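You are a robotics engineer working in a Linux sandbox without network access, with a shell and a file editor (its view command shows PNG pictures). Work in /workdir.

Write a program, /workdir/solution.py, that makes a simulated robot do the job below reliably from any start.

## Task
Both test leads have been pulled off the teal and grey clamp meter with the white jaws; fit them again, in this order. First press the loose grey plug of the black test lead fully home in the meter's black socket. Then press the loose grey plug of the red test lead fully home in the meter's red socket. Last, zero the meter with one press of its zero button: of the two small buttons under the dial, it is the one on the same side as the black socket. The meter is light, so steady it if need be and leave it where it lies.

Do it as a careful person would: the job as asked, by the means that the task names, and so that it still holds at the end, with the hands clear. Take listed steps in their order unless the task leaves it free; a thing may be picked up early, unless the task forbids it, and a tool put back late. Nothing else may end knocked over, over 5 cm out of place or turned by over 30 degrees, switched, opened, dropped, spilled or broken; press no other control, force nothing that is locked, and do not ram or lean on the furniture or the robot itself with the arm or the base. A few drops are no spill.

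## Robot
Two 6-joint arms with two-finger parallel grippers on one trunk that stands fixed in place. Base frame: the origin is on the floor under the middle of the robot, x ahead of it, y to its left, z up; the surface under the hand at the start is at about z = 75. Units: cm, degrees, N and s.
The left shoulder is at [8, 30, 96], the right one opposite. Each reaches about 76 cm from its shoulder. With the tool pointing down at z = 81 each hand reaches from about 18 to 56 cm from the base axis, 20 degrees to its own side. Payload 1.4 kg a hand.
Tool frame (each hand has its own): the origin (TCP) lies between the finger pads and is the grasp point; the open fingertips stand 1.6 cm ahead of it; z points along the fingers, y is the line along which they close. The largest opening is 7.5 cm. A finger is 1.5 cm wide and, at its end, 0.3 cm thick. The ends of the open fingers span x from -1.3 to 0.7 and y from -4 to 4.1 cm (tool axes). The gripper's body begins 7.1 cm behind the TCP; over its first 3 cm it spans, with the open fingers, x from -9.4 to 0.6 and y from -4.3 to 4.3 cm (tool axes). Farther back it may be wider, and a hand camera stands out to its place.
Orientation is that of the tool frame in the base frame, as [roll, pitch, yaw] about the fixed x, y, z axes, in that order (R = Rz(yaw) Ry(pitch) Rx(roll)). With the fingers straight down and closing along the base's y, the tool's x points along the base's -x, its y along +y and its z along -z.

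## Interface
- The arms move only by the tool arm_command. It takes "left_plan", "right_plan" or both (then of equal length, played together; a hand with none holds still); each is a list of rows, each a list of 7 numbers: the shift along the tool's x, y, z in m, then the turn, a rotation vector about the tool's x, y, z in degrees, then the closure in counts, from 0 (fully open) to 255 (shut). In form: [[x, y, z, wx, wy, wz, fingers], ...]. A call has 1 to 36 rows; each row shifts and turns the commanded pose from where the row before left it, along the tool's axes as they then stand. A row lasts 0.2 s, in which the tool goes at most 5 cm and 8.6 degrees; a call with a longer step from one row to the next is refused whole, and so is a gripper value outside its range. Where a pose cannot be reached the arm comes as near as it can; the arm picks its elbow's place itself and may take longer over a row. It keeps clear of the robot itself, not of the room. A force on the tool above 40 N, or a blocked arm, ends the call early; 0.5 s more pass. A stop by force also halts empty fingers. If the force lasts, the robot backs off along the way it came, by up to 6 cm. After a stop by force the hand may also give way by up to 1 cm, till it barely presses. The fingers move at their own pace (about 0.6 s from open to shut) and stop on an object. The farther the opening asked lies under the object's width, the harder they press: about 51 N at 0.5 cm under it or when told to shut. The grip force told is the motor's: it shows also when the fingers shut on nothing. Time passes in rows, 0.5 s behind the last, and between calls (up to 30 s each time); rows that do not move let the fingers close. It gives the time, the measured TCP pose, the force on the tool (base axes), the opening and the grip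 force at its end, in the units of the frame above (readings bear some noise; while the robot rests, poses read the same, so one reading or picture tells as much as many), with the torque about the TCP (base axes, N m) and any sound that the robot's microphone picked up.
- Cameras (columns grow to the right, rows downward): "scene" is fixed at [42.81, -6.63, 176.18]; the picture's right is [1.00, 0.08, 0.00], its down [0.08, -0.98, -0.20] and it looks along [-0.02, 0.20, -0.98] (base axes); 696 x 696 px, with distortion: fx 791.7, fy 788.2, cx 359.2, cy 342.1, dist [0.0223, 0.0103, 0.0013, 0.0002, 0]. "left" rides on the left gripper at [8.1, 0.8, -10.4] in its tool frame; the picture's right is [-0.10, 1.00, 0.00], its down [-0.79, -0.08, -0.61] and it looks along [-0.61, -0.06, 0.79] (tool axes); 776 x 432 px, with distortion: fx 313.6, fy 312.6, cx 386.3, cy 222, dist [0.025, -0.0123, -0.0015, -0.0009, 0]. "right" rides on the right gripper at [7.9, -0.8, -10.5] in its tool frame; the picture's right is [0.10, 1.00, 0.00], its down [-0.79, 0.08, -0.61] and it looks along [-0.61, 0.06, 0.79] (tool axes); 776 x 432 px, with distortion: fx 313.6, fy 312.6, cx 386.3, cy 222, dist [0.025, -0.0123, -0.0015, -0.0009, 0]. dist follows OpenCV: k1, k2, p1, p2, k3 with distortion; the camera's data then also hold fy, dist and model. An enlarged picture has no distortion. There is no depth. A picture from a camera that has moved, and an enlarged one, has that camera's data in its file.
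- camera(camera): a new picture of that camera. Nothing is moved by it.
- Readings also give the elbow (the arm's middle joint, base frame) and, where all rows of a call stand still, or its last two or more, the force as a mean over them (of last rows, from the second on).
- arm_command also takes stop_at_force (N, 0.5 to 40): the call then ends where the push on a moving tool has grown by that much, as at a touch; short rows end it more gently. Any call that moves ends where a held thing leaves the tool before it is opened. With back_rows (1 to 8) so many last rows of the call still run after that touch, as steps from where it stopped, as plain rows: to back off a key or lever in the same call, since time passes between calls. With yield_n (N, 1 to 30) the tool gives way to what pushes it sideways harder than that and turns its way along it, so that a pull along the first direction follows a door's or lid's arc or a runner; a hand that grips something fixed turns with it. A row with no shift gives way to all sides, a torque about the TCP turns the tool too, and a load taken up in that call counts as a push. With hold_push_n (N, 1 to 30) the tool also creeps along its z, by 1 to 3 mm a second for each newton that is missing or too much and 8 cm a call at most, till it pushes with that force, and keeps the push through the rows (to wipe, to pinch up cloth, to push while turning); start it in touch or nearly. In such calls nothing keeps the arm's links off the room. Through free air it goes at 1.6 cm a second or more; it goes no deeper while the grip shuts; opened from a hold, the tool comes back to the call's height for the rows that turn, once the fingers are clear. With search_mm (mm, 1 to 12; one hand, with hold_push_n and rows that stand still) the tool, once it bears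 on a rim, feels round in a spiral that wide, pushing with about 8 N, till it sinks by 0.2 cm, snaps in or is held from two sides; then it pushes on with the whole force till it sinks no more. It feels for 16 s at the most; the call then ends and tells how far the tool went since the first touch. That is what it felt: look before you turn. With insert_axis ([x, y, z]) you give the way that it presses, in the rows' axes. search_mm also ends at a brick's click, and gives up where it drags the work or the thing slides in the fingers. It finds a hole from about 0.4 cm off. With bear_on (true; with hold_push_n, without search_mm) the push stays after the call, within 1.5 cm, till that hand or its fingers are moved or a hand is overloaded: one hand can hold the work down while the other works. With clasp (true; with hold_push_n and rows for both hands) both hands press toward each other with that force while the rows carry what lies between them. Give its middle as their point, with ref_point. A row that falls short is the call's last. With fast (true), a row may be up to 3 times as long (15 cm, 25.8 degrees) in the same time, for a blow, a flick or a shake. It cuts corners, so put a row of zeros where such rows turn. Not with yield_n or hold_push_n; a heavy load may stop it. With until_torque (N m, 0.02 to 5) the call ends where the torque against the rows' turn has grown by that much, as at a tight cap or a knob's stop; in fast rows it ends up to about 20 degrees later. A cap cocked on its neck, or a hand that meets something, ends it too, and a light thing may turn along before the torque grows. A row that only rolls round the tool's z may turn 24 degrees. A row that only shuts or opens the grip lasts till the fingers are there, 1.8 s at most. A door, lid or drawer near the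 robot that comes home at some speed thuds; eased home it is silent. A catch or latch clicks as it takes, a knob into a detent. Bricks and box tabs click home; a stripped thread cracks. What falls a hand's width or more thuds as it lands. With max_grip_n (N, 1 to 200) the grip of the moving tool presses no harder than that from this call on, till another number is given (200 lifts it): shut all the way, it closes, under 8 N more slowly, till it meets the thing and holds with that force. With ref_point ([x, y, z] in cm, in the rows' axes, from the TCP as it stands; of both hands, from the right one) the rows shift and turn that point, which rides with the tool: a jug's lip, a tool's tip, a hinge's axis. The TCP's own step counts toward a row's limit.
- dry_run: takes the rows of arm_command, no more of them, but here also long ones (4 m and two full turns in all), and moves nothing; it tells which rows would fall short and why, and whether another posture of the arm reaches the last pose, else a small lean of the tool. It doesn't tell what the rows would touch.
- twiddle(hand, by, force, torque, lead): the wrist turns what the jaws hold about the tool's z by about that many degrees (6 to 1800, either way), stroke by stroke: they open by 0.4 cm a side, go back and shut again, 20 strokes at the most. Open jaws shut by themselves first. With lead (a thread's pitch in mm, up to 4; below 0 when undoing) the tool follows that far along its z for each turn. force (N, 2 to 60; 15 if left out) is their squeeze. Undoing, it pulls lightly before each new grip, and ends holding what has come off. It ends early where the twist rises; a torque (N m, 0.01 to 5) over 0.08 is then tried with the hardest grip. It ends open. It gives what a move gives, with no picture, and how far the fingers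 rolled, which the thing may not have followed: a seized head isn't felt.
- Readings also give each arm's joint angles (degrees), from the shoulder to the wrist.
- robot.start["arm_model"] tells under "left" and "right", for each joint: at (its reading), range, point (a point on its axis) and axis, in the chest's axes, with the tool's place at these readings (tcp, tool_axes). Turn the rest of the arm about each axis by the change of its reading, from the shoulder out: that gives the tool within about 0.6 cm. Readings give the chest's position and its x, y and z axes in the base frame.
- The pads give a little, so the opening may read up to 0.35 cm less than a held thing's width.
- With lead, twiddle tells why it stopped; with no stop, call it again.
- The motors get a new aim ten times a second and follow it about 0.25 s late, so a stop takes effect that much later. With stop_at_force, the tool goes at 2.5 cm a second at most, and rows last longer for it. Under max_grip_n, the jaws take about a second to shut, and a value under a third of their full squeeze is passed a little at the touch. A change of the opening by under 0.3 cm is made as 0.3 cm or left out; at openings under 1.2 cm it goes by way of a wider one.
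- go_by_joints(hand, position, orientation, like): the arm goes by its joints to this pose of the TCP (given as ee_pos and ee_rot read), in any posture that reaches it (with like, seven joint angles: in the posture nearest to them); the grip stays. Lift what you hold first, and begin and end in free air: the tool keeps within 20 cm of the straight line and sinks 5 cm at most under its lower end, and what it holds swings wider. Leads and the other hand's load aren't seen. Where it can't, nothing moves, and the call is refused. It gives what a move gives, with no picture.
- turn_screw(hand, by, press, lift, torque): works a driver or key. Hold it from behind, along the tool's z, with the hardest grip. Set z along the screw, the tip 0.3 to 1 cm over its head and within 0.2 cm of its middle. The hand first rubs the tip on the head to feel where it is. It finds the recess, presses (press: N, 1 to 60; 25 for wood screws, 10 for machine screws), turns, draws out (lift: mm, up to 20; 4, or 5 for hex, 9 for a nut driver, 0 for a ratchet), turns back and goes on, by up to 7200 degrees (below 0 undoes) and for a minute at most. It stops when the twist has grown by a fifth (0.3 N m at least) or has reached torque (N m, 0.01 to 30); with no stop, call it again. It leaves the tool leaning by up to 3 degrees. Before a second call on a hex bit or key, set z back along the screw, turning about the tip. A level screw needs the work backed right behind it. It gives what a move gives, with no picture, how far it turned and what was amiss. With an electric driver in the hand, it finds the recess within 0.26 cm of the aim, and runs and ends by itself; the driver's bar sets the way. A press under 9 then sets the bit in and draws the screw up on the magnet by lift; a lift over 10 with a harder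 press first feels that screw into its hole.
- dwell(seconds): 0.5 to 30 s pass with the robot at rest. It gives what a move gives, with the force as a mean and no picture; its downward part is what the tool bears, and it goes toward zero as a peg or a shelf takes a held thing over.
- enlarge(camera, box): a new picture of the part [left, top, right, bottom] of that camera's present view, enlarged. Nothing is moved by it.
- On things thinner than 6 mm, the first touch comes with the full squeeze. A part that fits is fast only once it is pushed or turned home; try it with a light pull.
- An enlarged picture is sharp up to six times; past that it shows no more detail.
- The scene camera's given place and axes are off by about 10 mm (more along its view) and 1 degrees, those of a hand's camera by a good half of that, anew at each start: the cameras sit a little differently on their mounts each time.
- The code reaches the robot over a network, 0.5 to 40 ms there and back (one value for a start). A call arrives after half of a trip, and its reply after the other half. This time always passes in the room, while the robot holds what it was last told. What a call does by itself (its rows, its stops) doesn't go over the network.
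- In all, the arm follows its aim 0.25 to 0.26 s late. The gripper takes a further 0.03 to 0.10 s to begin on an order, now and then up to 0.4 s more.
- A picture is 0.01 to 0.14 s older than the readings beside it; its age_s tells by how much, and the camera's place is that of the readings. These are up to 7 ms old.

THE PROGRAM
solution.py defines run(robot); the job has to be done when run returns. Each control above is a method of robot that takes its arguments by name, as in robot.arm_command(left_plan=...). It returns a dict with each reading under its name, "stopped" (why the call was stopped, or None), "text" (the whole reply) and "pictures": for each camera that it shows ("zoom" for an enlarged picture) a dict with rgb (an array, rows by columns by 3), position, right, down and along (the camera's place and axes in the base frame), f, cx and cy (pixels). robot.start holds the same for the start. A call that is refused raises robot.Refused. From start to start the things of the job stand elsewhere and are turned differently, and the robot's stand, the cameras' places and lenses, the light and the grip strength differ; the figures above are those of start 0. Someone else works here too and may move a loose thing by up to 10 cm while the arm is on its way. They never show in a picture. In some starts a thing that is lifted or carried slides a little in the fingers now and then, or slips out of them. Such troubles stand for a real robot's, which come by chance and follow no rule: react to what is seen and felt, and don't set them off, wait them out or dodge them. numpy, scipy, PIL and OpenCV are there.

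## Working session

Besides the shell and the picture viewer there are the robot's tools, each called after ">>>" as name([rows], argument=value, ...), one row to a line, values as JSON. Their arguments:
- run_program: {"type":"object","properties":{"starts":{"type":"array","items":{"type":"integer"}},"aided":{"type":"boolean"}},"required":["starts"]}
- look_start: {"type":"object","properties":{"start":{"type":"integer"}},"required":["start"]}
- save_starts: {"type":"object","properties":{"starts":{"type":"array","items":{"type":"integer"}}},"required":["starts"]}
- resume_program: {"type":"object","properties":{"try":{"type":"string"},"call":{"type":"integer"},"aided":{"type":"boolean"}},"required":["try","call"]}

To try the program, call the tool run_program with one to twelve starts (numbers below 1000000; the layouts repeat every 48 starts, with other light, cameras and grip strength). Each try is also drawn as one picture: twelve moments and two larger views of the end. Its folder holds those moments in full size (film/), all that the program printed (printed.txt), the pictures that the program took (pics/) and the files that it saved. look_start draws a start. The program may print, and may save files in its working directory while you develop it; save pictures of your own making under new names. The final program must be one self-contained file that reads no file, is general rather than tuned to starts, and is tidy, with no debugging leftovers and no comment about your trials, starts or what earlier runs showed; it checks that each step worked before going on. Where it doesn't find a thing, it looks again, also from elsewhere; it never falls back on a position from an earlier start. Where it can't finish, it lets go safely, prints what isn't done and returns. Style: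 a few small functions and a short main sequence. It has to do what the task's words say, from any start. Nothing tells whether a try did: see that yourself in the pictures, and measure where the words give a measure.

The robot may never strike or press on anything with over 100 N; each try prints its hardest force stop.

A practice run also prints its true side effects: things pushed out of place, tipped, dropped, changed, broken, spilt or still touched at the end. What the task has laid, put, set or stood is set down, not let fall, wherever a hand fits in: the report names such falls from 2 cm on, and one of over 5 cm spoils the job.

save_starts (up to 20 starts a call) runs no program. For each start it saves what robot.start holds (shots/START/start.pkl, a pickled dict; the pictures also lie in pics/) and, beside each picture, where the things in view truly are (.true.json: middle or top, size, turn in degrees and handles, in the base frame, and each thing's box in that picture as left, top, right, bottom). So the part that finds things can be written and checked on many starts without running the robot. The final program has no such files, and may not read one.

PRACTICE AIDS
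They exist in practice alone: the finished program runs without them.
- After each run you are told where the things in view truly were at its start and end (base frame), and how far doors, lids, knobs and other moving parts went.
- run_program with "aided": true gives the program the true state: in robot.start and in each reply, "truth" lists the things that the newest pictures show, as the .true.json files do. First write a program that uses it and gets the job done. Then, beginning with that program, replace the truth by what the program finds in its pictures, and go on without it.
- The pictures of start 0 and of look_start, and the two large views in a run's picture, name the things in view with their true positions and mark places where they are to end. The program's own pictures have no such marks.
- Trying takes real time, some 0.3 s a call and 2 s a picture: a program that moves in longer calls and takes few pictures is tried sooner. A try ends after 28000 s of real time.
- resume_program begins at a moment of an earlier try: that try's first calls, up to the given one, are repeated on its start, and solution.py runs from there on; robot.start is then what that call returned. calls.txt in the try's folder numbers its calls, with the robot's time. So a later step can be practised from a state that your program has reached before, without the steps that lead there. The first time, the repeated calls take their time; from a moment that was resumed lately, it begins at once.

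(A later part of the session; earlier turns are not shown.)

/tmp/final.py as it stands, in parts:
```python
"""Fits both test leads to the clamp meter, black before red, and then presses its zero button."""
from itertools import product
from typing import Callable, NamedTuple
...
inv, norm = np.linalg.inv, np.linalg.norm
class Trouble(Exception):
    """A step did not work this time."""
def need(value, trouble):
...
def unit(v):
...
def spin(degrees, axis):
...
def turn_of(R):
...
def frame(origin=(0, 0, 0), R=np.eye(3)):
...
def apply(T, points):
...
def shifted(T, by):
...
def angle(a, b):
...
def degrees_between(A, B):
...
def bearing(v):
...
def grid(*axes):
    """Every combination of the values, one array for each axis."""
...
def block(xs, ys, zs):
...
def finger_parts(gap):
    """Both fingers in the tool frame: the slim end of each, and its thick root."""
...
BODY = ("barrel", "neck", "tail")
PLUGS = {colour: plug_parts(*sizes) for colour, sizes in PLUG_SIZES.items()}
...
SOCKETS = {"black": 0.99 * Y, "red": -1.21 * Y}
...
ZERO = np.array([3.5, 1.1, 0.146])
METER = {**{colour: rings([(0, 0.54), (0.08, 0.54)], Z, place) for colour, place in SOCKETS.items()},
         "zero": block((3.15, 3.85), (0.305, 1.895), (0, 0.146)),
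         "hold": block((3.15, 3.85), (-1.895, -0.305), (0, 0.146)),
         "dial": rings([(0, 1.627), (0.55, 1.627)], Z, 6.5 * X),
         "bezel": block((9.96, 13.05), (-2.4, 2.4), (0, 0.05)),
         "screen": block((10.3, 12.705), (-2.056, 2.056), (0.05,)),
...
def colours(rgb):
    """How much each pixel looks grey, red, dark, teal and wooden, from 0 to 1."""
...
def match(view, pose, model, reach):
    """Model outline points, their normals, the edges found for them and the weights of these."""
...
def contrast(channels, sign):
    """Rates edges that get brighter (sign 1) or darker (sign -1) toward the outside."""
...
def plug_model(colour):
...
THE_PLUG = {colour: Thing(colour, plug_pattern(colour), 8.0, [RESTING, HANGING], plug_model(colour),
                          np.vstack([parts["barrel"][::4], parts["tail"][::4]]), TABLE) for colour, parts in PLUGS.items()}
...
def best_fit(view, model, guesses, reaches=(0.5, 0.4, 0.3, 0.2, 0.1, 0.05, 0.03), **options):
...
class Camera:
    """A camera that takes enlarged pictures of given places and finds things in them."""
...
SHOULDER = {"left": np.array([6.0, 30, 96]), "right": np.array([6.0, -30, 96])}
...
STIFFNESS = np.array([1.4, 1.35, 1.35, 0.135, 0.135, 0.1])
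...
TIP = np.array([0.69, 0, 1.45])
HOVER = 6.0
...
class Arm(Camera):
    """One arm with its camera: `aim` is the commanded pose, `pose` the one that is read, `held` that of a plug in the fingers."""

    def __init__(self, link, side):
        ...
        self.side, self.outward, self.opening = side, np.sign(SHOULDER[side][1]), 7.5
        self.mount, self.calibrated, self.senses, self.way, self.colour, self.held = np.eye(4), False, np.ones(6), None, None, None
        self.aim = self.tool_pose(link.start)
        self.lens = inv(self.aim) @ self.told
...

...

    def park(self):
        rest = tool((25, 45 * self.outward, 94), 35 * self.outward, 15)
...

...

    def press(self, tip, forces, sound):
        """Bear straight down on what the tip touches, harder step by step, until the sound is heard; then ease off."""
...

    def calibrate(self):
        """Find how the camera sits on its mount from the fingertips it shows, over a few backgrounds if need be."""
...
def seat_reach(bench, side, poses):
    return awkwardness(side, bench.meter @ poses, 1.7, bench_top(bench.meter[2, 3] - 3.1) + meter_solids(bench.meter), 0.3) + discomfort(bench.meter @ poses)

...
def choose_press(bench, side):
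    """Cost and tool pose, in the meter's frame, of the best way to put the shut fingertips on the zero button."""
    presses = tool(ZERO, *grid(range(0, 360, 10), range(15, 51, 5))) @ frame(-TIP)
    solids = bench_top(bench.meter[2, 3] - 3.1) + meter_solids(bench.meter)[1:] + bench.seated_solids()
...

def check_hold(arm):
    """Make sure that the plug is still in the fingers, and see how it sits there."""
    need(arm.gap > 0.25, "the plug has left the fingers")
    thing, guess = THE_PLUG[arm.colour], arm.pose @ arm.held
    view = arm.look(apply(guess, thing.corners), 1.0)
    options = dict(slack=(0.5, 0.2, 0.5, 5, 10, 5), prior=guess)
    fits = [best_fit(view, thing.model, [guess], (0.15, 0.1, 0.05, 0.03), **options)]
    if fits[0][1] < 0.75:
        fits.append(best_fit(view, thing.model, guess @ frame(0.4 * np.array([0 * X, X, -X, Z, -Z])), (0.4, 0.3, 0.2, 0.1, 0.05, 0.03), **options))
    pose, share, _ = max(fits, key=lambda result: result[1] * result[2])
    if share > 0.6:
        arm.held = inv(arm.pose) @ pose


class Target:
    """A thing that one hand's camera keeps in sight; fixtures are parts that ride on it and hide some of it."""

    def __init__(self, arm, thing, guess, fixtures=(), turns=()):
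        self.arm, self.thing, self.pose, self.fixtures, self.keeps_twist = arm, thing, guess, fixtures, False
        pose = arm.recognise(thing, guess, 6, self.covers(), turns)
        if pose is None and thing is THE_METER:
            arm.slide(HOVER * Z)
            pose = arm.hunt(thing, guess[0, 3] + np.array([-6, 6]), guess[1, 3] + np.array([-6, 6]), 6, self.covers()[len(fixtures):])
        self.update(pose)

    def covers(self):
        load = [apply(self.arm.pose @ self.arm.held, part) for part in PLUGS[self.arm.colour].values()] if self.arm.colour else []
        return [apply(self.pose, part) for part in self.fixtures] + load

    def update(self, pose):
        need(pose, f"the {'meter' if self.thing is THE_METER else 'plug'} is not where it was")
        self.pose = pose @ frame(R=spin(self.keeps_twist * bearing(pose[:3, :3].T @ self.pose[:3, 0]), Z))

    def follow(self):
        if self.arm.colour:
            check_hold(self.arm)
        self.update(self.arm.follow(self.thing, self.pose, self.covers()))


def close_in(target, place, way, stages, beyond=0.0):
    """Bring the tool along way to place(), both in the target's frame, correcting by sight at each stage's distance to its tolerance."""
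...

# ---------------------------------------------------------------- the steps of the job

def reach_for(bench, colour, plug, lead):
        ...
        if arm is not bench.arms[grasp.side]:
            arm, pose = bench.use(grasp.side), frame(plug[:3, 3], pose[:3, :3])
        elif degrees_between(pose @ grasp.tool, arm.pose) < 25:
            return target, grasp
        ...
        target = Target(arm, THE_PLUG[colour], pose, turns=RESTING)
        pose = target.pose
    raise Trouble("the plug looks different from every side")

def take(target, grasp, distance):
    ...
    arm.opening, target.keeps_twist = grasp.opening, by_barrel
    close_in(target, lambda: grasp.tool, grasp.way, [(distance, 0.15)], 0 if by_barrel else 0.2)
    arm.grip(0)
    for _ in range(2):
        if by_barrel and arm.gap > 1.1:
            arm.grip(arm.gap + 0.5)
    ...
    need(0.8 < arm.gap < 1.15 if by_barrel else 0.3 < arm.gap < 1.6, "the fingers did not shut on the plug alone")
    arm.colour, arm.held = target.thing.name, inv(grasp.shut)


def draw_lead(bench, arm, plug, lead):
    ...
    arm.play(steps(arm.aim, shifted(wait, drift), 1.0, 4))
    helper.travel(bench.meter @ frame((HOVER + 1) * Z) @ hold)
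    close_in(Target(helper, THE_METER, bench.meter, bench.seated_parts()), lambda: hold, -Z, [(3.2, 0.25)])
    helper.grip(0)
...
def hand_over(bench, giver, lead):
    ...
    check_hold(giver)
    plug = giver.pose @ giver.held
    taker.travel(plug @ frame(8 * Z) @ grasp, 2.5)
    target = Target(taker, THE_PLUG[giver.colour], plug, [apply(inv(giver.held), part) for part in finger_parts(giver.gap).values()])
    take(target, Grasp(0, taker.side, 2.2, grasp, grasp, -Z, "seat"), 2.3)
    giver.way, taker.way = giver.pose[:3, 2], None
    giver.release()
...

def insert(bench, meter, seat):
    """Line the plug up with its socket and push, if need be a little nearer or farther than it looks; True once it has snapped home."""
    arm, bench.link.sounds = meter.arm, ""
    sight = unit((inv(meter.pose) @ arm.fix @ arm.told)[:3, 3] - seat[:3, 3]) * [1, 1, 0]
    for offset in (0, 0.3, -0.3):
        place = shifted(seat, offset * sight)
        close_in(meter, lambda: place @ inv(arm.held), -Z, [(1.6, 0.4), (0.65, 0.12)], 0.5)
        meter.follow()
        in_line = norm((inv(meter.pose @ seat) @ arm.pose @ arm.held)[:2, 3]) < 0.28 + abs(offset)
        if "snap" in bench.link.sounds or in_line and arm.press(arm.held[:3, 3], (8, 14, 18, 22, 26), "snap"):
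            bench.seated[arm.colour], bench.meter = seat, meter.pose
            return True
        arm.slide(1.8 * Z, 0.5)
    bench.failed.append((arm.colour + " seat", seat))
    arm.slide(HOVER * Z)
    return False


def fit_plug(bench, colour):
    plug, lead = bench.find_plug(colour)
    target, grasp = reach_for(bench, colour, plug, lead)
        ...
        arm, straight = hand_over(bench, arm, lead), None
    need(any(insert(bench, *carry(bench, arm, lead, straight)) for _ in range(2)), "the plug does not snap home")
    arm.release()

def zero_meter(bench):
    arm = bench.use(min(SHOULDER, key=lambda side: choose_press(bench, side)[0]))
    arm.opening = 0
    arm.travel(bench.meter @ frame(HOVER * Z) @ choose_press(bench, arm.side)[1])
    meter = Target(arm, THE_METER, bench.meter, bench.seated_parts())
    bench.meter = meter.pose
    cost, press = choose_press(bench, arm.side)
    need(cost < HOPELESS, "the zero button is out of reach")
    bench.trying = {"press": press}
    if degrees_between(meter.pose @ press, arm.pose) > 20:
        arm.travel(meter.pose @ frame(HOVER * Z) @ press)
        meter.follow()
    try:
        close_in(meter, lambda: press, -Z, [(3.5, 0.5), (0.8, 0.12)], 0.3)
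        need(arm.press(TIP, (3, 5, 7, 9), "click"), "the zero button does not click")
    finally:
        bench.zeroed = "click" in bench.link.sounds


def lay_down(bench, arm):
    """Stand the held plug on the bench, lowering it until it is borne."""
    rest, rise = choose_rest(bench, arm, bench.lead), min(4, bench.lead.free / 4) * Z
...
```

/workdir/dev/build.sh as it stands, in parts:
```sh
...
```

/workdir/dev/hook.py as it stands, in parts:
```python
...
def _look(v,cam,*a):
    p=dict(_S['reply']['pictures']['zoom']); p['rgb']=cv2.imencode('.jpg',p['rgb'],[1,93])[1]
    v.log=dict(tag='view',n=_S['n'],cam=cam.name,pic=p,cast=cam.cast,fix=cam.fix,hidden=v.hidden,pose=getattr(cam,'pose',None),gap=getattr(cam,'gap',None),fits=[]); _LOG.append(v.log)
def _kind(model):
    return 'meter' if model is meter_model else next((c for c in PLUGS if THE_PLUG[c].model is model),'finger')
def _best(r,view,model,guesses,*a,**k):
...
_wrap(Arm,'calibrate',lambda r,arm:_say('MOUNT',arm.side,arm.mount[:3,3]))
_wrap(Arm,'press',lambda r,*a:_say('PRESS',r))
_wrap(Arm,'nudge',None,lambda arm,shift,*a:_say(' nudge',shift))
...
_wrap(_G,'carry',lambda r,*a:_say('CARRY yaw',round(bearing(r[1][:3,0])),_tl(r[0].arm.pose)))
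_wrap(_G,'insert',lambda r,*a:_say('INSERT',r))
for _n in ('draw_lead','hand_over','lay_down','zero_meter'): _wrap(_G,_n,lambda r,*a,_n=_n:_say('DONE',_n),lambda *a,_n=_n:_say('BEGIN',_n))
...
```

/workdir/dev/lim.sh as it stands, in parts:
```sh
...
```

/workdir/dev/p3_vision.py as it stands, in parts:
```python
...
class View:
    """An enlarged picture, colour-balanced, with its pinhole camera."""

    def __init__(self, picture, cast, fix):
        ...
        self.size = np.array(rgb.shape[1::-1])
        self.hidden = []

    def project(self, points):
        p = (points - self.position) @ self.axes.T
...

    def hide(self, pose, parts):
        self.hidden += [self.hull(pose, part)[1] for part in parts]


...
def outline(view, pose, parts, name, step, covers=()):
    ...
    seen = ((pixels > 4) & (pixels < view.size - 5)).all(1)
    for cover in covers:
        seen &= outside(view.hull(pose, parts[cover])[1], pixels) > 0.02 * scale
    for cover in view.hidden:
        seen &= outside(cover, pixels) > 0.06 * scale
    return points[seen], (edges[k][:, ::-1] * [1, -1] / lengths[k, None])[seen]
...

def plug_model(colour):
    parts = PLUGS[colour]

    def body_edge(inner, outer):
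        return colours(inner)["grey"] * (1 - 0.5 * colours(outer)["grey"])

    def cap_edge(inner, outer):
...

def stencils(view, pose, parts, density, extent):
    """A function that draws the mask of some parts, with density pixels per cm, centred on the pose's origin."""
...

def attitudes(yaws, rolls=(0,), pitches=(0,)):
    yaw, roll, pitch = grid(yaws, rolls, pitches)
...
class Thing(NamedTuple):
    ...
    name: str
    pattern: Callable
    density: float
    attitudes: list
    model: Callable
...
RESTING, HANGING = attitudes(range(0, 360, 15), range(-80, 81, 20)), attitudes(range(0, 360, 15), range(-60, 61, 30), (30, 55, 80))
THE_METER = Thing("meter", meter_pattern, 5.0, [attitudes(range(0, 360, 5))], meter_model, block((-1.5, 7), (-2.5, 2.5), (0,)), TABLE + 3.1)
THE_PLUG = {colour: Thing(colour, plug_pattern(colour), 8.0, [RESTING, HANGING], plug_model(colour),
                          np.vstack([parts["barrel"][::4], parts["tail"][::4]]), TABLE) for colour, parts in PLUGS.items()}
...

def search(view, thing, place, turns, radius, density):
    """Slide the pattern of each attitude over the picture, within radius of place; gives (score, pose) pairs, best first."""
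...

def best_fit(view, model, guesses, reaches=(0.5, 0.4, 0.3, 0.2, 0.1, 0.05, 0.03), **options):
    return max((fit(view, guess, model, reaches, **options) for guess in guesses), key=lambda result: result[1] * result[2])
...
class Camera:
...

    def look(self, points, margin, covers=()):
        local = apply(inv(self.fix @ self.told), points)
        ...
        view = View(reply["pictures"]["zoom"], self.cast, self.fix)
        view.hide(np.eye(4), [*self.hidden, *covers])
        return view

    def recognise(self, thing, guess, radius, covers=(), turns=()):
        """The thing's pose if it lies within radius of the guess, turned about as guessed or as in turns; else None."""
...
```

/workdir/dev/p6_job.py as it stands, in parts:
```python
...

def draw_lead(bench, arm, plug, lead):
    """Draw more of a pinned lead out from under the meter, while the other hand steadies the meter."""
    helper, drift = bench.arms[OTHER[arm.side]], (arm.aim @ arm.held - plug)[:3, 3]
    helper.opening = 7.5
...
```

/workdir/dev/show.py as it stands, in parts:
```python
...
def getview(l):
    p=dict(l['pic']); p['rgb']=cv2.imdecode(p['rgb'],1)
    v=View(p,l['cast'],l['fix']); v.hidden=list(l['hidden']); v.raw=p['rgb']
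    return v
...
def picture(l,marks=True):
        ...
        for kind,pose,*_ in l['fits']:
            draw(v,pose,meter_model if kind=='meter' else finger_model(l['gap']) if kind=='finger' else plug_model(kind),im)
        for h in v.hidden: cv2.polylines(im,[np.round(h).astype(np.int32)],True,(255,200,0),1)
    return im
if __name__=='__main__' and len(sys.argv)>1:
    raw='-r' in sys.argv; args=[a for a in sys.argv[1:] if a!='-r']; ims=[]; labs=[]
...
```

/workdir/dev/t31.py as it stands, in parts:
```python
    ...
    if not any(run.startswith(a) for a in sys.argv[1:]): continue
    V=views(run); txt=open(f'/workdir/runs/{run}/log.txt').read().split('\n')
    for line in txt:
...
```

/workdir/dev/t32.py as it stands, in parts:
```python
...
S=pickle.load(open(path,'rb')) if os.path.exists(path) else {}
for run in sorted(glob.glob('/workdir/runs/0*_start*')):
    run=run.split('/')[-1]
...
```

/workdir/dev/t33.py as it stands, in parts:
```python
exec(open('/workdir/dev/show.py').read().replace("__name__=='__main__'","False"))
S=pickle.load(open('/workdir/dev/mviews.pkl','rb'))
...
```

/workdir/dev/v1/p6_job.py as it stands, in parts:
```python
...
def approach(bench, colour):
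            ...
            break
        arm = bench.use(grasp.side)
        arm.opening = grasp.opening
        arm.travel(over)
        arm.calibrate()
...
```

```bash
cd /workdir; grep -c 'HEARD click' runs/017_start*/log.txt | tr '\n' ' '; cat > dev/t35.py <<'EOF'
exec(open('/workdir/dev/show.py').read().replace("__name__=='__main__'","False"))
import re
def held_model(colour):
    parts = PLUGS[colour]; base=plug_model(colour)
    def body_edge(inner, outer):
        a,b=colours(inner),colours(outer)
        return np.maximum(a["grey"] * (1 - 0.5 * b["grey"]), a["black"]*contrast([0,1,2],1)(inner,outer)*(1-b["black"]))
    def model(view, pose):
        for k,(p,n,r) in enumerate(base(view,pose)): yield p,n,(body_edge if k<3 else r)
    return model
SEQ=[]
for run in sorted(glob.glob('/workdir/runs/0*_start*')):
    run=run.split('/')[-1]
    if not any(run.startswith(a) for a in sys.argv[1].split(',')): continue
    L=logof(run); V={l['n']:l for l in L if l['tag']=='view'}; M={l['n']:l for l in L if l['tag']=='move'}; t0=None
    for line in open(f'/workdir/runs/{run}/log.txt').read().split('\n'):
        m=re.match(r' *(\d+) +[\d.]+ (TAKEN|PRESS True)',line)
        if m and m[2]=='TAKEN': t0=int(m[1])
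        elif m and t0:
            n=int(m[1]); side=M[t0]['side']; ks=[k for k in sorted(V) if t0<k<n and V[k]['cam']==side and V[k]['fits']]
            ps=[k for k in ks if V[k]['fits'][0][0] in PLUGS]; ms=[k for k in ks if V[k]['fits'][0][0]=='meter']
            pre=[k for k in sorted(V) if k<t0 and V[k]['cam']==side and V[k]['fits']][-1]
            if ps and ms: SEQ.append((run,n,[V[k] for k in ps],V[ms[-1]],inv(M[t0-1]['pose'])@V[pre]['fits'][-1][1]))
            t0=None
def old(v,c,guess,anchor,model=None):
    model=model or plug_model(c); options = dict(slack=(0.5, 0.2, 0.5, 5, 10, 5), prior=guess)
    fits = [best_fit(v, model, [guess], (0.15, 0.1, 0.05, 0.03), **options)]
    if fits[0][1] < 0.75: fits.append(best_fit(v, model, guess @ frame(0.4 * np.array([0 * X, X, -X, Z, -Z])), (0.4, 0.3, 0.2, 0.1, 0.05, 0.03), **options))
    pose, share, _ = max(fits, key=lambda r: r[1] * r[2]); return (pose if share>.6 else guess),share
def new(v,c,guess,anchor,k=1,dark=True):
    model=held_model(c) if dark else plug_model(c)
    pose,share,_=best_fit(v, model, [guess], (0.3,0.2,0.1, 0.05, 0.03), slack=k*np.array((0.15, 0.08, 0.15, 1, 1.5, 4)), prior=anchor)
    return (pose if share>.5 else guess),share
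for name in sys.argv[2:]:
    f=eval('lambda v,c,g,a:'+name.lstrip('M')); out=[]
    for run,n,ls,ml,seen in SEQ:
        c=ls[0]['fits'][0][0]; held=anchor=inv(ls[0]['pose'])@ls[0]['fits'][0][4]; sh=[]
        if name[0]=='M':
            d=inv(anchor)@seen; held=anchor=anchor@frame(d[:3,3]*[1,0,1],spin(turn_of(d[:3,:3])[1],Y))
        for l in ls:
            pose,s=f(getview(l),c,l['pose']@held,l['pose']@anchor); held=inv(l['pose'])@pose; sh.append(s)
        meter=ml['fits'][-1][1]; d=(inv(meter)@ml['pose']@held)[:3,3]-SOCKETS[c]; s=unit((apply(inv(meter),getview(ml).position)-SOCKETS[c])*[1,1,0])
        out.append([d@s,d@np.cross(Z,s),d[2],turn_of((inv(anchor)@held)[:3,:3])[1],np.mean(sh),c=='red'])
    out=np.array(out); print(name)
    for r in (0,1):
        o=out[out[:,5]==r]; print('  ',['black','red'][r],'s',o[:,0],f'rms {np.sqrt((o[:,0]**2).mean()):.3f} lat {o[:,1].std():.2f} z {o[:,2].mean():.2f}+-{o[:,2].std():.2f} pitch {np.sqrt((o[:,3]**2).mean()):.1f} share {o[:,4].mean():.2f} min {o[:,4].min():.2f}')
EOF
(python3 dev/t35.py 015,017 'old(v,c,g,a)' 'old(v,c,g,a,held_model(c))' 'new(v,c,g,a)' 'new(v,c,g,a,1,False)' >/tmp/o1 & python3 dev/t35.py 015,017 'Mnew(v,c,g,a)' 'Mnew(v,c,g,a,0.5)' 'Mnew(v,c,g,a,2)' 'M(a,1)' '(a,1)' > /tmp/o2; wait); cat /tmp/o1 /tmp/o2
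```

```text
runs/017_start0/log.txt:0 runs/017_start12/log.txt:1 runs/017_start13/log.txt:1 runs/017_start2/log.txt:2 runs/017_start3/log.txt:2 runs/017_start6/log.txt:1 runs/017_start7/log.txt:1 runs/017_start8/log.txt:1 old(v,c,g,a)
   black s [ 0.12  0.03 -0.    0.02  0.06 -0.09 -0.21 -0.01 -0.01  0.01] rms 0.086 lat 0.08 z 0.27+-0.05 pitch 2.3 share 0.76 min 0.67
   red s [-0.17 -0.08 -0.    0.21  0.09 -0.31  0.24  0.27] rms 0.198 lat 0.10 z 0.32+-0.10 pitch 1.7 share 0.72 min 0.50
old(v,c,g,a,held_model(c))
   black s [ 0.12  0.03 -0.    0.    0.07 -0.09 -0.21 -0.   -0.01  0.01] rms 0.085 lat 0.08 z 0.27+-0.05 pitch 2.3 share 0.80 min 0.70
   red s [-0.04 -0.09 -0.01  0.2   0.08 -0.04  0.24  0.28] rms 0.154 lat 0.10 z 0.33+-0.07 pitch 1.6 share 0.73 min 0.44
new(v,c,g,a)
   black s [ 0.12  0.03 -0.3   0.    0.06 -0.08  0.05 -0.    0.    0.01] rms 0.108 lat 0.08 z 0.27+-0.05 pitch 2.4 share 0.78 min 0.62
   red s [-0.16 -0.08  0.06  0.1   0.22  0.01  0.24  0.28] rms 0.170 lat 0.10 z 0.36+-0.06 pitch 1.5 share 0.71 min 0.40
new(v,c,g,a,1,False)
   black s [ 0.12  0.03 -0.32  0.    0.06 -0.09  0.05 -0.01 -0.    0.01] rms 0.115 lat 0.08 z 0.25+-0.06 pitch 2.9 share 0.74 min 0.58
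   red s [-0.18 -0.08  0.06  0.03  0.31  0.01  0.24  0.28] rms 0.186 lat 0.10 z 0.36+-0.07 pitch 1.7 share 0.71 min 0.47
Mnew(v,c,g,a)
   black s [ 0.12  0.03 -0.29  0.01  0.06 -0.71  0.05 -0.   -0.01  0.01] rms 0.246 lat 0.09 z 0.23+-0.12 pitch 2.8 share 0.78 min 0.59
   red s [-0.04 -0.09  0.01  0.11  0.02 -0.01  0.23  0.28] rms 0.138 lat 0.09 z 0.34+-0.08 pitch 0.7 share 0.71 min 0.41
Mnew(v,c,g,a,0.5)
   black s [ 0.12  0.03  0.02  0.02  0.06 -0.14  0.05 -0.01 -0.01  0.01] rms 0.064 lat 0.08 z 0.27+-0.05 pitch 2.2 share 0.79 min 0.69
   red s [-0.14 -0.11  0.03  0.03 -0.02 -0.01  0.2   0.3 ] rms 0.143 lat 0.09 z 0.32+-0.08 pitch 0.5 share 0.71 min 0.39
Mnew(v,c,g,a,2)
   black s [ 0.12  0.02 -0.27  0.    0.06 -0.72 -0.21 -0.   -0.01  0.01] rms 0.257 lat 0.08 z 0.23+-0.10 pitch 3.0 share 0.77 min 0.56
   red s [-0.03 -0.09  0.    0.17  0.02 -0.01  0.23  0.28] rms 0.145 lat 0.10 z 0.35+-0.08 pitch 0.7 share 0.71 min 0.41
M(a,1)
   black s [-0.14  0.07  0.    0.03 -0.09 -0.38 -0.2   0.02 -0.01 -0.13] rms 0.152 lat 0.10 z 0.29+-0.17 pitch 0.0 share 1.00 min 1.00
   red s [-0.15 -0.2  -0.03  0.11 -0.08 -0.03  0.1   0.39] rms 0.174 lat 0.12 z 0.27+-0.13 pitch 0.0 share 1.00 min 1.00
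(a,1)
   black s [-0.08  0.11  0.02 -0.15 -0.04 -0.35 -0.15 -0.02  0.1   0.07] rms 0.143 lat 0.11 z 0.23+-0.12 pitch 0.0 share 1.00 min 1.00
   red s [-0.04 -0.19  0.01  0.2  -0.17  0.02  0.2   0.34] rms 0.180 lat 0.12 z 0.29+-0.16 pitch 0.0 share 1.00 min 1.00
```

```bash
cd /workdir; cat dev/ed.py; cat > /tmp/e.py <<'EOF'
exec(open('/workdir/dev/ed.py').read())
# ---- vision
sub('p3_','''        self.hidden = []

    def project''','''        self.hidden, self.riders = [], []

    def project''')
sub('p3_','''    """An enlarged picture, colour-balanced, with its pinhole camera."""''','''    """An enlarged picture, colour-balanced, with its pinhole camera, the outlines of what hides things, and parts that ride on them."""''')
sub('p3_','''    def hide(self, pose, parts):
        self.hidden += [self.hull(pose, part)[1] for part in parts]
''','''    def planes(self):
        planes = colours(self.rgb)
        for plane, polygon in product(planes.values(), self.hidden):
            cv2.fillConvexPoly(plane, np.round(polygon).astype(np.int32), 0)
        return planes
''')
sub('p3_','''    for cover in covers:
        seen &= outside(view.hull(pose, parts[cover])[1], pixels) > 0.02 * scale
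    for cover in view.hidden:
''','''    for cover in covers:
        seen &= outside(view.hull(pose, parts[cover])[1], pixels) > 0.02 * scale
    for cover in view.hidden + [view.hull(pose, part)[1] for part in view.riders]:
''')
sub('p3_','''def plug_model(colour):
    parts = PLUGS[colour]

    def body_edge(inner, outer):
        return colours(inner)["grey"] * (1 - 0.5 * colours(outer)["grey"])
''','''def plug_model(colour, shaded=False):
    parts = PLUGS[colour]

    def body_edge(inner, outer):
        within, beyond = colours(inner), colours(outer)
        return np.maximum(within["grey"] * (1 - 0.5 * beyond["grey"]), shaded * within["black"] * (1 - beyond["black"]) * contrast([0, 1, 2], 1)(inner, outer))
''')
cut('p3_','def stencils(','def attitudes(','''def stencils(polygons, size):
    """A function that draws the mask of some of these convex outlines."""
    def mask(*names, grow=0):
        drawn = np.zeros(size, np.uint8)
        for name in names:
            cv2.fillConvexPoly(drawn, cv2.convexHull(np.round(polygons[name] * 16).astype(np.int32)), 1, shift=4)
        return cv2.dilate(drawn, np.ones((3, 3), np.uint8), iterations=round(grow)).astype(np.float32)
    return mask


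def spread(mask, least=1):
    return mask / max(mask.sum(), least)


def peaks(area, pattern, apart):
    """Slide a pattern over an area; gives the score and the place of the two best matches."""
    scores = cv2.matchTemplate(area.astype(np.float32), np.dstack(list(pattern.values())).astype(np.float32), cv2.TM_CCORR)
    for _ in range(2):
        _, score, _, spot = cv2.minMaxLoc(scores)
        yield score, np.array(spot)
        cv2.circle(scores, spot, int(apart), -1, -1)


def plug_search(colour):
    def search(view, place, turns, radius):
        """For each attitude, the best scores and poses within radius of place, by the colours of the plug and around it."""
        density = 8 if radius < 8 else 5.6
        k, reach, half = density / view.scale(place), int(radius * density), int(5.5 * density)
        corner = np.round((view.project(place) + 0.5) * k - 0.5) - reach
        area = cv2.resize(np.dstack([view.planes()[name] for name in ("grey", "wood", colour)]), None, fx=k, fy=k, interpolation=cv2.INTER_AREA)
        area = cv2.warpAffine(area, np.column_stack([np.eye(2), half - corner]), (2 * (reach + half) + 1,) * 2)
        for R in turns:
            mask = stencils({name: (view.project(place + part @ R.T) - view.project(place)) * k + half for name, part in PLUGS[colour].items()}, (2 * half + 1,) * 2)
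            cap = mask("cap") * (angle(R[:, 2], view.position - place) < 82)
            body, lead = spread(mask(*BODY) * (1 - cap)), mask("lead") * (1 - mask(*BODY))
            around = spread(mask(*BODY, grow=0.4 * density) * (1 - mask(*PLUGS[colour])))
            pattern = {"grey": 0.7 * body - 0.5 * around, "wood": 0.5 * around - 0.4 * body,
                       colour: 0.3 * spread(cap, density ** 2 / 5) + 0.3 * spread(lead, density ** 2 / 8) - 0.5 * body}
            for score, spot in peaks(area, pattern, 3 * density):
                yield score, frame(view.on_level((corner + spot + 0.5) / k - 0.5, place[2]), R)
    return search


def detail(image):
    return cv2.GaussianBlur(image, (0, 0), 0.8) - cv2.GaussianBlur(image, (0, 0), 2.5)


def meter_search(view, place, turns, radius):
    """For each attitude and height, the best scores and poses within radius of place, by the picture as it falls on the face's plane."""
    density, corner, size = 5, np.array([-2.4, -3.2]), (33, 82)
    mask = stencils({name: (part[:, :2] - corner) * density for name, part in dict(METER, case=block((-2.2, 12), (-3, 3), (0,))).items()}, size)
    dark = mask("black", "zero", "hold", "dial")
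    face, marks = spread(mask("panel") * (1 - dark) * (1 - mask("red", "bezel"))), detail(1.5 * mask("screen") - mask("bezel") - dark)
    pattern = {"grey": 0.4 * face - 0.2 * spread(dark), "teal": 0.4 * spread(mask("case") * (1 - mask("panel"))) - 0.4 * face,
               "red": 0.3 * spread(mask("red")) - 0.3 * face, "black": 0.15 * spread(mask("black")) + 0.15 * spread(mask("dial")) - 0.3 * face,
               "light": 0.7 * marks / abs(marks).sum()}
    planes = dict(view.planes(), light=np.log(view.rgb.max(-1)))
    planes = [cv2.blur(planes[name], (int(view.scale(place) / 8 + 1),) * 2) for name in pattern]
    reach, distance = int(radius * density), norm(view.position - place)
    lattice = np.dstack(np.meshgrid(np.arange(-reach, size[1] + reach), np.arange(-reach, size[0] + reach), 0)) / density + [*corner, 0]
    for R, level in product(turns, range(-int(60 / distance), int(60 / distance) + 1)):
        pose = frame(place + level * distance / 20 * Z, R)
        pixels = view.project(apply(pose, lattice)).astype(np.float32)
        *area, light = (cv2.remap(plane, pixels, None, cv2.INTER_LINEAR) for plane in planes)
        for score, spot in peaks(np.dstack([*area, np.clip(detail(light) / 0.1, -1, 1)]), pattern, 3 * density):
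            yield score, pose @ frame(np.append(spot - reach, 0) / density)


def likeliest(found):
    return [pose for _, pose in sorted(found, key=lambda pair: -pair[0])]


''')
sub('p3_','''    pattern: Callable
    density: float
''','''    search: Callable
''')
sub('p3_','Thing("meter", meter_pattern, 5.0,','Thing("meter", meter_search,')
sub('p3_','Thing(colour, plug_pattern(colour), 8.0,','Thing(colour, plug_search(colour),')
cut('p3_','def search(view, thing, place','def best_fit(','')
sub('p3_','''    def look(self, points, margin, covers=()):''','''    def look(self, points, margin, covers=(), riders=()):''')
sub('p3_','''        view.hide(np.eye(4), [*self.hidden, *covers])
''','''        view.hidden, view.riders = [view.hull(np.eye(4), part)[1] for part in (*self.hidden, *covers)], riders
''')
cut('p3_','    def recognise(','XXXXEND','''    def recognise(self, thing, guess, radius, covers=(), riders=(), turns=()):
        """The thing's pose if it lies within radius of the guess, turned about as guessed or as in turns; else None."""
        view = self.look(apply(guess, thing.corners), radius, covers, riders)
        nods, yaws = grid((-7, 0, 7), range(-12, 13, 4))
        found = likeliest(thing.search(view, guess[:3, 3], [*spin(nods, view.axes[0]) @ guess[:3, :3] @ spin(yaws, Z), *turns], radius))[:5]
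        pose, share, count = best_fit(view, thing.model, [guess, frame(found[0][:3, 3], guess[:3, :3])] + found)
        sound = share > 0.5 if thing is THE_METER else share > 0.6 and wears_colour(view, thing.name, pose)
        return pose if sound and count > 40 else None

    def follow(self, thing, guess, covers=(), riders=()):
        """The pose of a thing that is known to within a few millimetres, or None."""
        pose, share, count = best_fit(self.look(apply(guess, thing.corners), 0.8, covers, riders), thing.model, [guess])
        return pose if share > 0.7 and count > 40 else self.recognise(thing, guess, 4, covers, riders)

    def hunt(self, thing, xs, ys, radius, covers=(), riders=()):
        """Go over a grid of cells, then look closely at the likeliest places; gives the thing's pose or None."""
        views = [(self.look(cell + block((-radius, radius), (-radius, radius), (0,)), 3, covers), cell) for cell in block(xs, ys, (thing.height,))]
        for turns in thing.attitudes:
            tried = []
            for guess in likeliest(pair for view, cell in views for pair in thing.search(view, cell, turns[::2], radius + 0.5)):
                if len(tried) < 6 and all(norm(guess[:3, 3] - place) > 3 for place in tried):
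                    tried.append(guess[:3, 3])
                    pose = self.recognise(thing, guess, 2.5, covers, riders, () if thing is THE_METER else turns)
                    if pose is not None:
                        return pose
        return None
''') if False else None
import glob
p=glob.glob('/workdir/dev/p3_*.py')[0]; s=open(p).read(); i=s.index('    def recognise(')
t=open('/tmp/e.py').read(); a=t.index("'XXXXEND','''")+len("'XXXXEND','''"); b=t.index("''') if False else None")
open(p,'w').write(s[:i]+t[a:b])
EOF
cp -r dev /tmp/dev_017; python3 /tmp/e.py; tail -5 dev/p3_vision.py
```

```text
def sub(f,a,b):
    f='/workdir/dev/'+[n for n in __import__('os').listdir('/workdir/dev') if n.startswith(f) and n.endswith('.py')][0]
    s=open(f).read(); assert s.count(a)==1,(f,s.count(a),a); open(f,'w').write(s.replace(a,b))
def cut(f,a,b,new=''):
    f='/workdir/dev/'+[n for n in __import__('os').listdir('/workdir/dev') if n.startswith(f) and n.endswith('.py')][0]
    s=open(f).read(); i=s.index(a); j=s.index(b,i) if b else len(s); open(f,'w').write(s[:i]+new+s[j:]); return s[i:j]
                    tried.append(guess[:3, 3])
                    pose = self.recognise(thing, guess, 2.5, covers, riders, () if thing is THE_METER else turns)
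                    if pose is not None:
                        return pose
        return None
```

```bash
cd /workdir; cat > /tmp/e.py <<'EOF'
exec(open('/workdir/dev/ed.py').read())
sub('p3_','''        corner = np.round((view.project(place) + 0.5) * k - 0.5) - reach
        area = cv2.resize(np.dstack([view.planes()[name] for''','''        corner, planes = np.round((view.project(place) + 0.5) * k - 0.5) - reach, view.planes()
        area = cv2.resize(np.dstack([planes[name] for''')
# ---- arm
sub('p4_','''    """One arm with its camera: `aim` is the commanded pose, `pose` the one that is read, `held` that of a plug in the fingers."""''',
'''    """One arm with its camera: `aim` is the commanded pose, `pose` the one that is read, `held` that of a plug in the fingers,
    and `drift` how far from where the scene camera shows them things lie for this arm."""''')
sub('p4_','''        self.mount, self.calibrated, self.senses, self.way, self.colour, self.held = np.eye(4), False, np.ones(6), None, None, None
''','''        self.mount, self.calibrated, self.senses, self.drift = np.eye(4), False, np.ones(6), np.zeros(3)
        self.way = self.colour = self.held = self.taken = None
''')
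sub('p4_','''    def park(self):''','''    def rise(self, height):
        """Go up, and as far aside as the joints ask."""
        shifts = block((-4, 0, 4), (-4, 0, 4), (height,))
        self.slide(shifts[(leeway(self.side, shifted(self.aim, shifts)).clip(max=8) - norm(shifts, axis=1)).argmax()])

    def park(self):''')
cut('p4_','    def press(','    def calibrate(','''    def press(self, tip, forces, sound, lift=0):
        """Bear straight down on what the tip touches, harder step by step, until the sound is heard; then ease off and lift the shoulder."""
        joints = joints_of(self.side, self.pose)
        sinks = apply(pose_at(self.side, joints), tip)[2] - apply(pose_at(self.side, joints + 0.1 * np.eye(6)), tip)[:, 2]
        for goal in pose_at(self.side, joints + np.outer(forces, sinks / 100 / np.radians(0.1) / STIFFNESS)):
            if sound not in self.link.sounds and norm((goal - self.pose)[:3, 3]) < 17:
                with suppress(Trouble):
                    self.play(steps(self.aim, goal, 0.6, 2) + [goal])
        self.play(steps(self.aim, pose_at(self.side, joints - lift * np.eye(6)[1]), 1, 3))
        return sound in self.link.sounds

''')
sub('p1_','from itertools import product','from contextlib import suppress\nfrom itertools import product')
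# ---- plan
sub('p5_','meter_solids(bench.meter), 0.3) + discomfort(bench.meter @ poses)','meter_solids(bench.meter), 0.3) + 2 * discomfort(bench.meter @ poses)')
sub('p5_','''    presses = tool(ZERO, *grid(''','''    aside = (0, 0.45, -0.3)[sum(name == "press" for name, _ in bench.failed) % 3]
    presses = tool(ZERO + aside * Y, *grid(''')
# ---- job
cut('p6_','def check_hold(','# ---------------------------------------------------------------- the steps','''def check_hold(arm):
    """Make sure that the plug is still in the fingers, and see whether it has shifted there since it was taken."""
    need(arm.gap > 0.25, "the plug has left the fingers")
    model, guess, taken = plug_model(arm.colour, shaded=True), arm.pose @ arm.held, arm.pose @ arm.taken
    view = arm.look(apply(guess, THE_PLUG[arm.colour].corners), 1.0)
    pose, share, count = best_fit(view, model, [guess], (0.3, 0.2, 0.1, 0.05, 0.03), slack=(0.08, 0.05, 0.08, 0.6, 0.8, 2), prior=taken)
    if share < 0.7 or norm((pose - taken)[:3, 3]) > 0.25:
        starts = pose @ frame(0.4 * np.array([0 * X, X, -X, Z, -Z]))
        other = best_fit(view, model, starts, (0.4, 0.3, 0.2, 0.1, 0.05, 0.03), slack=(0.4, 0.1, 0.4, 2, 4, 5), prior=taken)
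        if other[1] > 0.6 and other[1] * other[2] > 1.15 * share * count:
            pose, share, count = other
            arm.taken = inv(arm.pose) @ pose
    if share > 0.5:
        arm.held = inv(arm.pose) @ pose


class Target:
    """A thing that one hand's camera keeps in sight; riders are parts that go with it and hide some of it."""

    def __init__(self, arm, thing, guess, riders=(), turns=()):
        self.arm, self.thing, self.pose, self.riders, self.keeps_twist = arm, thing, guess, riders, False
        pose = arm.recognise(thing, guess, 6, self.load(), riders, turns)
        if pose is None and thing is THE_METER:
            arm.rise(HOVER)
            pose = arm.hunt(thing, guess[0, 3] + np.array([-6, 6]), guess[1, 3] + np.array([-6, 6]), 6, self.load(), riders)
        self.update(pose)

    def load(self):
        return [apply(self.arm.pose @ self.arm.held, part) for part in PLUGS[self.arm.colour].values()] if self.arm.colour else []

    def update(self, pose):
        need(pose, f"the {'meter' if self.thing is THE_METER else 'plug'} is not where it was")
        self.pose = pose @ frame(R=spin(self.keeps_twist * bearing(pose[:3, :3].T @ self.pose[:3, 0]), Z))

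    def follow(self):
        if self.arm.colour:
            check_hold(self.arm)
        self.update(self.arm.follow(self.thing, self.pose, self.load(), self.riders))


def close_in(target, place, way, stages, beyond=0.0, sound="no sound"):
    """Bring the tool along way to place(), both in the target's frame, correcting by sight at each stage's distance to its tolerance;
    stop early at the sound."""
    arm, settled = target.arm, False
    for distance, tolerance in stages:
        for attempt in range(10):
            goal, direction = target.pose @ frame(-distance * way) @ place(), target.pose[:3, :3] @ way
            miss = apply(goal, TIP) - apply(arm.pose, TIP)
            ahead, aside, askew = miss @ direction, norm(np.cross(miss, direction)), degrees_between(goal, arm.pose)
            need(askew < 40, "the target has turned")
            settled = settled and ahead > -0.2 - distance / 4 and aside < 0.6 and askew < 4 + attempt / 2
            if settled and ahead < 0.4 and aside < tolerance * (1 + attempt / 8):
                break
            if settled:
                arm.nudge(miss - min(ahead, 0) * direction)
            else:
                arm.settle(shifted(goal, min(distance - 1.8, 0) * direction), direction)
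            if sound in arm.link.sounds:
                return
            settled = True
            target.follow()
        else:
            raise Trouble("the hand does not come to its place")
    end = apply(goal, TIP) + (distance + beyond) * direction
    for _ in range(2):
        if (end - apply(arm.pose, TIP)) @ direction > 0.2 + beyond and sound not in arm.link.sounds:
            arm.nudge(end - apply(arm.pose, TIP), 0.3)


''')
sub('p6_','''            arm, pose = bench.use(grasp.side), frame(plug[:3, 3], pose[:3, :3])
''','''            arm = bench.use(grasp.side)
            pose = frame(plug[:3, 3] + arm.drift, pose[:3, :3])
''')
sub('p6_','''        pose = target.pose
    raise''','''        pose, arm.drift = target.pose, np.clip((target.pose - plug)[:3, 3], -4, 4)
    raise''')
sub('p6_','''0 if by_barrel else 0.2)
    arm.grip(0)
''','''0 if by_barrel else 0.2)
    slip = grasp.tool @ inv(arm.pose) @ target.pose
    arm.grip(0)
''')
sub('p6_','''    arm.colour, arm.held = target.thing.name, inv(grasp.shut)
''','''    seen = inv(grasp.shut) @ slip
    arm.colour, arm.held = target.thing.name, frame(seen[:3, 3] - seen[1, 3] * Y * by_barrel, spin(turn_of(seen[:3, :3] @ grasp.shut[:3, :3])[1], Y) @ grasp.shut[:3, :3].T)
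    arm.taken = arm.held
''')
sub('p6_','''    helper.travel(bench.meter @ frame((HOVER + 1) * Z) @ hold)
    close_in(Target(helper, THE_METER, bench.meter, bench.seated_parts()), lambda''','''    helper.travel(shifted(bench.meter, helper.drift) @ frame((HOVER + 1) * Z) @ hold)
    close_in(Target(helper, THE_METER, shifted(bench.meter, helper.drift), bench.seated_parts()), lambda''')
sub('p6_','''    plug = giver.pose @ giver.held
    taker.travel(plug @ frame(8 * Z) @ grasp, 2.5)
    target = Target(taker, THE_PLUG[giver.colour], plug, [apply(inv(giver.held), part) for part in finger_parts(giver.gap).values()])
''','''    plug = giver.pose @ giver.held
    taker.travel(plug @ frame(8 * Z) @ grasp, 2.5)
    target = Target(taker, THE_PLUG[giver.colour], plug, [apply(inv(giver.held), part) for part in finger_parts(giver.gap).values()])
    taker.drift = np.clip(giver.drift + (target.pose - plug)[:3, 3], -4, 4)
''')
cut('p6_','def insert(','def fit_plug(','''def insert(bench, meter, seat):
    """Line the plug up with its socket and push; True once it has snapped home.
    A plug that misses comes to rest on the face, which shows by how much the camera misjudges its distance."""
    arm, error, bench.link.sounds = meter.arm, np.zeros(3), ""
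    for _ in range(4):
        place = shifted(seat, error)
        close_in(meter, lambda: place @ inv(arm.held), -Z, [(1.8, 0.4), (0.65, 0.12)], 0.5, "snap")
        meter.follow()
        base, eye = (inv(meter.pose) @ arm.pose @ arm.held)[:3, 3], (inv(meter.pose) @ arm.fix @ arm.told)[:3, 3]
        if arm.press(arm.held[:3, 3], (8, 14, 18, 22, 26) if norm((base - place[:3, 3])[:2]) < 0.3 else (), "snap"):
            bench.seated[arm.colour], bench.meter = seat, meter.pose
            return True
        error = unit(eye - base) * np.clip(base[2] / unit(eye - base)[2], -0.5, 0.5)
        arm.slide(2 * Z, 0.5)
    bench.failed.append((arm.colour + " seat", seat))
    arm.rise(HOVER)
    return False


''')
sub('p6_','''    need(any(insert(''','''    bench.meter = shifted(bench.meter, arm.drift)
    need(any(insert(''')
cut('p6_','def zero_meter(','def lay_down(','''def zero_meter(bench):
    arm = bench.use(min(SHOULDER, key=lambda side: choose_press(bench, side)[0]))
    arm.opening, bench.meter = 0, shifted(bench.meter, arm.drift)
    bench.trying["press"] = choose_press(bench, arm.side)[1]
    arm.travel(bench.meter @ frame(HOVER * Z) @ bench.trying["press"])
    meter = Target(arm, THE_METER, bench.meter, bench.seated_parts())
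    bench.meter = meter.pose
    cost, press = choose_press(bench, arm.side)
    need(cost < HOPELESS, "the zero button is out of reach")
    bench.trying["press"] = press
    if degrees_between(meter.pose @ press, arm.pose) > 20:
        arm.travel(meter.pose @ frame(HOVER * Z) @ press)
        meter.follow()
    try:
        close_in(meter, lambda: press, -Z, [(3.5, 0.5), (0.9, 0.12)], 0.3, "click")
        need(arm.press(TIP, (3, 5, 7, 9), "click", lift=3), "the zero button does not click")
    finally:
        bench.zeroed = "click" in bench.link.sounds


''')
# ---- hook
sub('hook','''next((c for c in PLUGS if THE_PLUG[c].model is model),'finger')''','''next((c for c in PLUGS if any(cell.cell_contents is PLUGS[c] for cell in model.__closure__)),'finger')''')
sub('hook','''v.log=dict(tag='view',''','''v.log=dict(tag='view',riders=v.riders,''')
sub('hook','''_wrap(Arm,'press',lambda r,*a:''','''_wrap(Arm,'press',lambda r,*a,**k:''')
sub('hook','''_wrap(_G,'insert',lambda r,*a:_say('INSERT',r))''','''def _ins(r,bench,meter,seat):
    _say('INSERT',r)
    if r:
        arm=meter.arm; keep=meter.pose,arm.held,arm.taken
        try:
            meter.follow(); d=(inv(meter.pose)@arm.pose@arm.held)[:3,3]-seat[:3,3]; e=(inv(meter.pose)@arm.fix@arm.told)[:3,3]-seat[:3,3]; s=unit(e*[1,1,0])
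            _say(' bias',arm.side,arm.colour,np.array([d@s,d@np.cross(Z,s),d[2]]),f'elev {90-angle(e,Z):.0f} tail {seat[:3,0]@s:.0f} from {bearing(s):.0f}')
        except Trouble: pass
        meter.pose,arm.held,arm.taken=keep
_wrap(_G,'insert',_ins)''')
sub('show',"v.hidden=list(l['hidden']);","v.hidden=list(l['hidden']); v.riders=l.get('riders',[]);")
sub('show',"else plug_model(kind),im)","else plug_model(kind,True),im)")
EOF
python3 /tmp/e.py; sh dev/build.sh; cat dev/t20.py; ls dev/t1?.py | xargs grep -l hunt
```

```text
1502 solution.py
# offline planner over all layouts
exec(open('/workdir/dev/dbg.py').read())
S={**pickle.load(open('dev/scene0.pkl','rb')),**pickle.load(open('dev/scene1.pkl','rb'))}
class B:
    def __init__(s,m): s.meter=m; s.seated={}
    def seated_solids(s): return [x for c,seat in s.seated.items() for x in plug_solids(c,s.meter@seat)]
    def doubt(s,k,T): return 0
def tl(T): return np.degrees(np.arcsin(-T[2,0]))
for s in map(int,sys.argv[1:]):
    q,cast,o=S[s]; v=View(q,cast,np.eye(4)); b=B(o['meter']); line=f'{s:2d}'; t0=time.time()
    for c in PLUGS:
        P=o[c].copy(); P[2,3]+=TABLE-apply(P,THE_PLUG[c].corners)[:,2].min(); lead=read_lead(v,c,P,b.meter); b.hindrance=hindrance(b) if c=='black' else 0
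        sol=meter_solids(b.meter)+b.seated_solids(); line+=f' | {c[0]} l{angle(P[:3,2],Z):.0f} e{lead.ease:.0f}'; sides=list(SHOULDER); nb=None
        if lead.free<99: line+=f' PIN{lead.free:.0f}/{lacking(c,lead):.0f}'
        sides=[choose_puller(b,c,P,lead)] if lacking(c,lead)>0 else list(SHOULDER)
        G=grasps(b,sides,c,P,lead,sol)
        if not G: line+=' NONE'; continue
        g=G[0]; line+=f' {g.cost:.0f} {g.side[0]} {g.sequel[:4]} t{tl(P@g.tool):.0f} r{degrees_between(g.tool,g.shut):.0f}'; side=g.side; held=inv(g.shut); st=heading_of(P@g.shut)[None]+lead.ease
        if lacking(c,lead)>0:
            cost,hold,wait,sh=choose_pull(b,side,c,held,shifted(P,first_lift(P,lead)),lead); line+=f' PULL {cost:.0f} x{hold[0,3]:.0f} turn{degrees_between(wait,P@g.shut):.0f} {sh[:3,3].round()}'
        if g.sequel=='hand over':
            cost,pl,take=choose_meeting(b,g.side,c,held,lead); side=OTHER[side]; held=inv(take); st=None; line+=f' M{cost:.0f} f{int(take[0,0]>0)}'
        cost,seat=cheapest(*seat_costs(b,side,c,held[None],lead,st)); b.seated[c]=seat
        line+=f' seat {cost:.0f} y{bearing(seat[:3,0]):.0f} t{tl(b.meter@seat@inv(held)):.0f} L{lead_costs(c,lead,seat[None])[0]:.0f}'
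    cost,p,side=min(((*choose_press(b,sd),sd) for sd in SHOULDER),key=lambda t:t[0])
    print(line,f'| z {cost:.0f} {side[0]} t{tl(b.meter@p):.0f} {time.time()-t0:.0f}s',flush=True)
```

```bash
cd /workdir; cat > /tmp/e.py <<'EOF'
exec(open('/workdir/dev/ed.py').read())
sub('p6_','''    slip = grasp.tool @ inv(arm.pose) @ target.pose
''','''    planned = inv(grasp.shut)
    seen = planned @ grasp.tool @ inv(arm.pose) @ target.pose
''')
cut('p6_','    seen = inv(grasp.shut) @ slip','\n\ndef draw_lead','''    pitch = spin(turn_of(seen[:3, :3] @ planned[:3, :3].T)[1], Y)
    arm.held = arm.taken = frame(planned[:3, 3] + (seen - planned)[:3, 3] * [1, 0, 1], pitch @ planned[:3, :3])
    arm.colour = target.thing.name
''')
EOF
python3 /tmp/e.py; sh dev/lim.sh 700; cat > dev/t36.py <<'EOF'
# scene hunts on enlargements cut from the start pictures
exec(open('/workdir/dev/dbg.py').read())
S={**pickle.load(open('dev/scene0.pkl','rb')),**pickle.load(open('dev/scene1.pkl','rb'))}
class L:
    def __init__(s,st): s.start=st; s.p=undist(st['pictures']['scene'])
    def call(s,_,camera,box):
        p=dict(s.p); k=696/(box[2]-box[0]); p['rgb']=cv2.resize(p['rgb'][box[1]:box[3],box[0]:box[2]],(696,696),interpolation=cv2.INTER_CUBIC); p['f']*=k; p['cx']=(p['cx']-box[0]+.5)*k-.5; p['cy']=(p['cy']-box[1]+.5)*k-.5
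        return {'pictures':{'zoom':p}}
for s in map(int,sys.argv[1:]):
    st=pickle.load(open(f'shots/{s}/start.pkl','rb')); st['pictures']['scene']=load(glob.glob(f'shots/{s}/pics/*scene.png')[0][:-4]); cam=Camera(L(st),'scene'); o=S[s][2]; out=f'{s}'
    for n,th in (('meter',THE_METER),*THE_PLUG.items()):
        t=time.time(); cam.recognise_=cam.recognise; first=[]
        def rec(thing,g,*a,**k): first.append(g); return cam.recognise_(thing,g,*a,**k) if thing is THE_METER else g
        cam.recognise=rec; T=cam.hunt(th,(31,55),(-24,0,24),12); cam.recognise=cam.recognise_
        out+=f' {n} '+('NONE' if T is None else f'{norm((first[0]-o[n])[:2,3]):.1f}')+f' {time.time()-t:.0f}s'
    print(out,flush=True)
EOF
(python3 dev/t36.py 0 3 15 16 25 & python3 dev/t36.py 38 14 9 44 31; wait)
```

```text
1
38 meter 0.2 8s black 0.2 5s red 14.4 4s
0 meter 0.3 7s black 0.1 7s red 0.1 8s
14 meter 0.3 9s black 0.7 7s red 0.1 7s
3 meter 0.2 8s black 0.8 7s red 0.1 7s
9 meter 0.2 7s black 0.6 4s red 0.1 4s
15 meter 0.4 8s black 0.2 6s red 0.1 4s
44 meter 0.4 4s black 0.7 4s red 0.6 4s
16 meter 0.2 5s black 39.1 5s red 0.4 6s
31 meter 0.1 5s black 0.0 7s red 0.4 6s
25 meter 0.2 4s black 0.5 6s red 0.4 4s
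```

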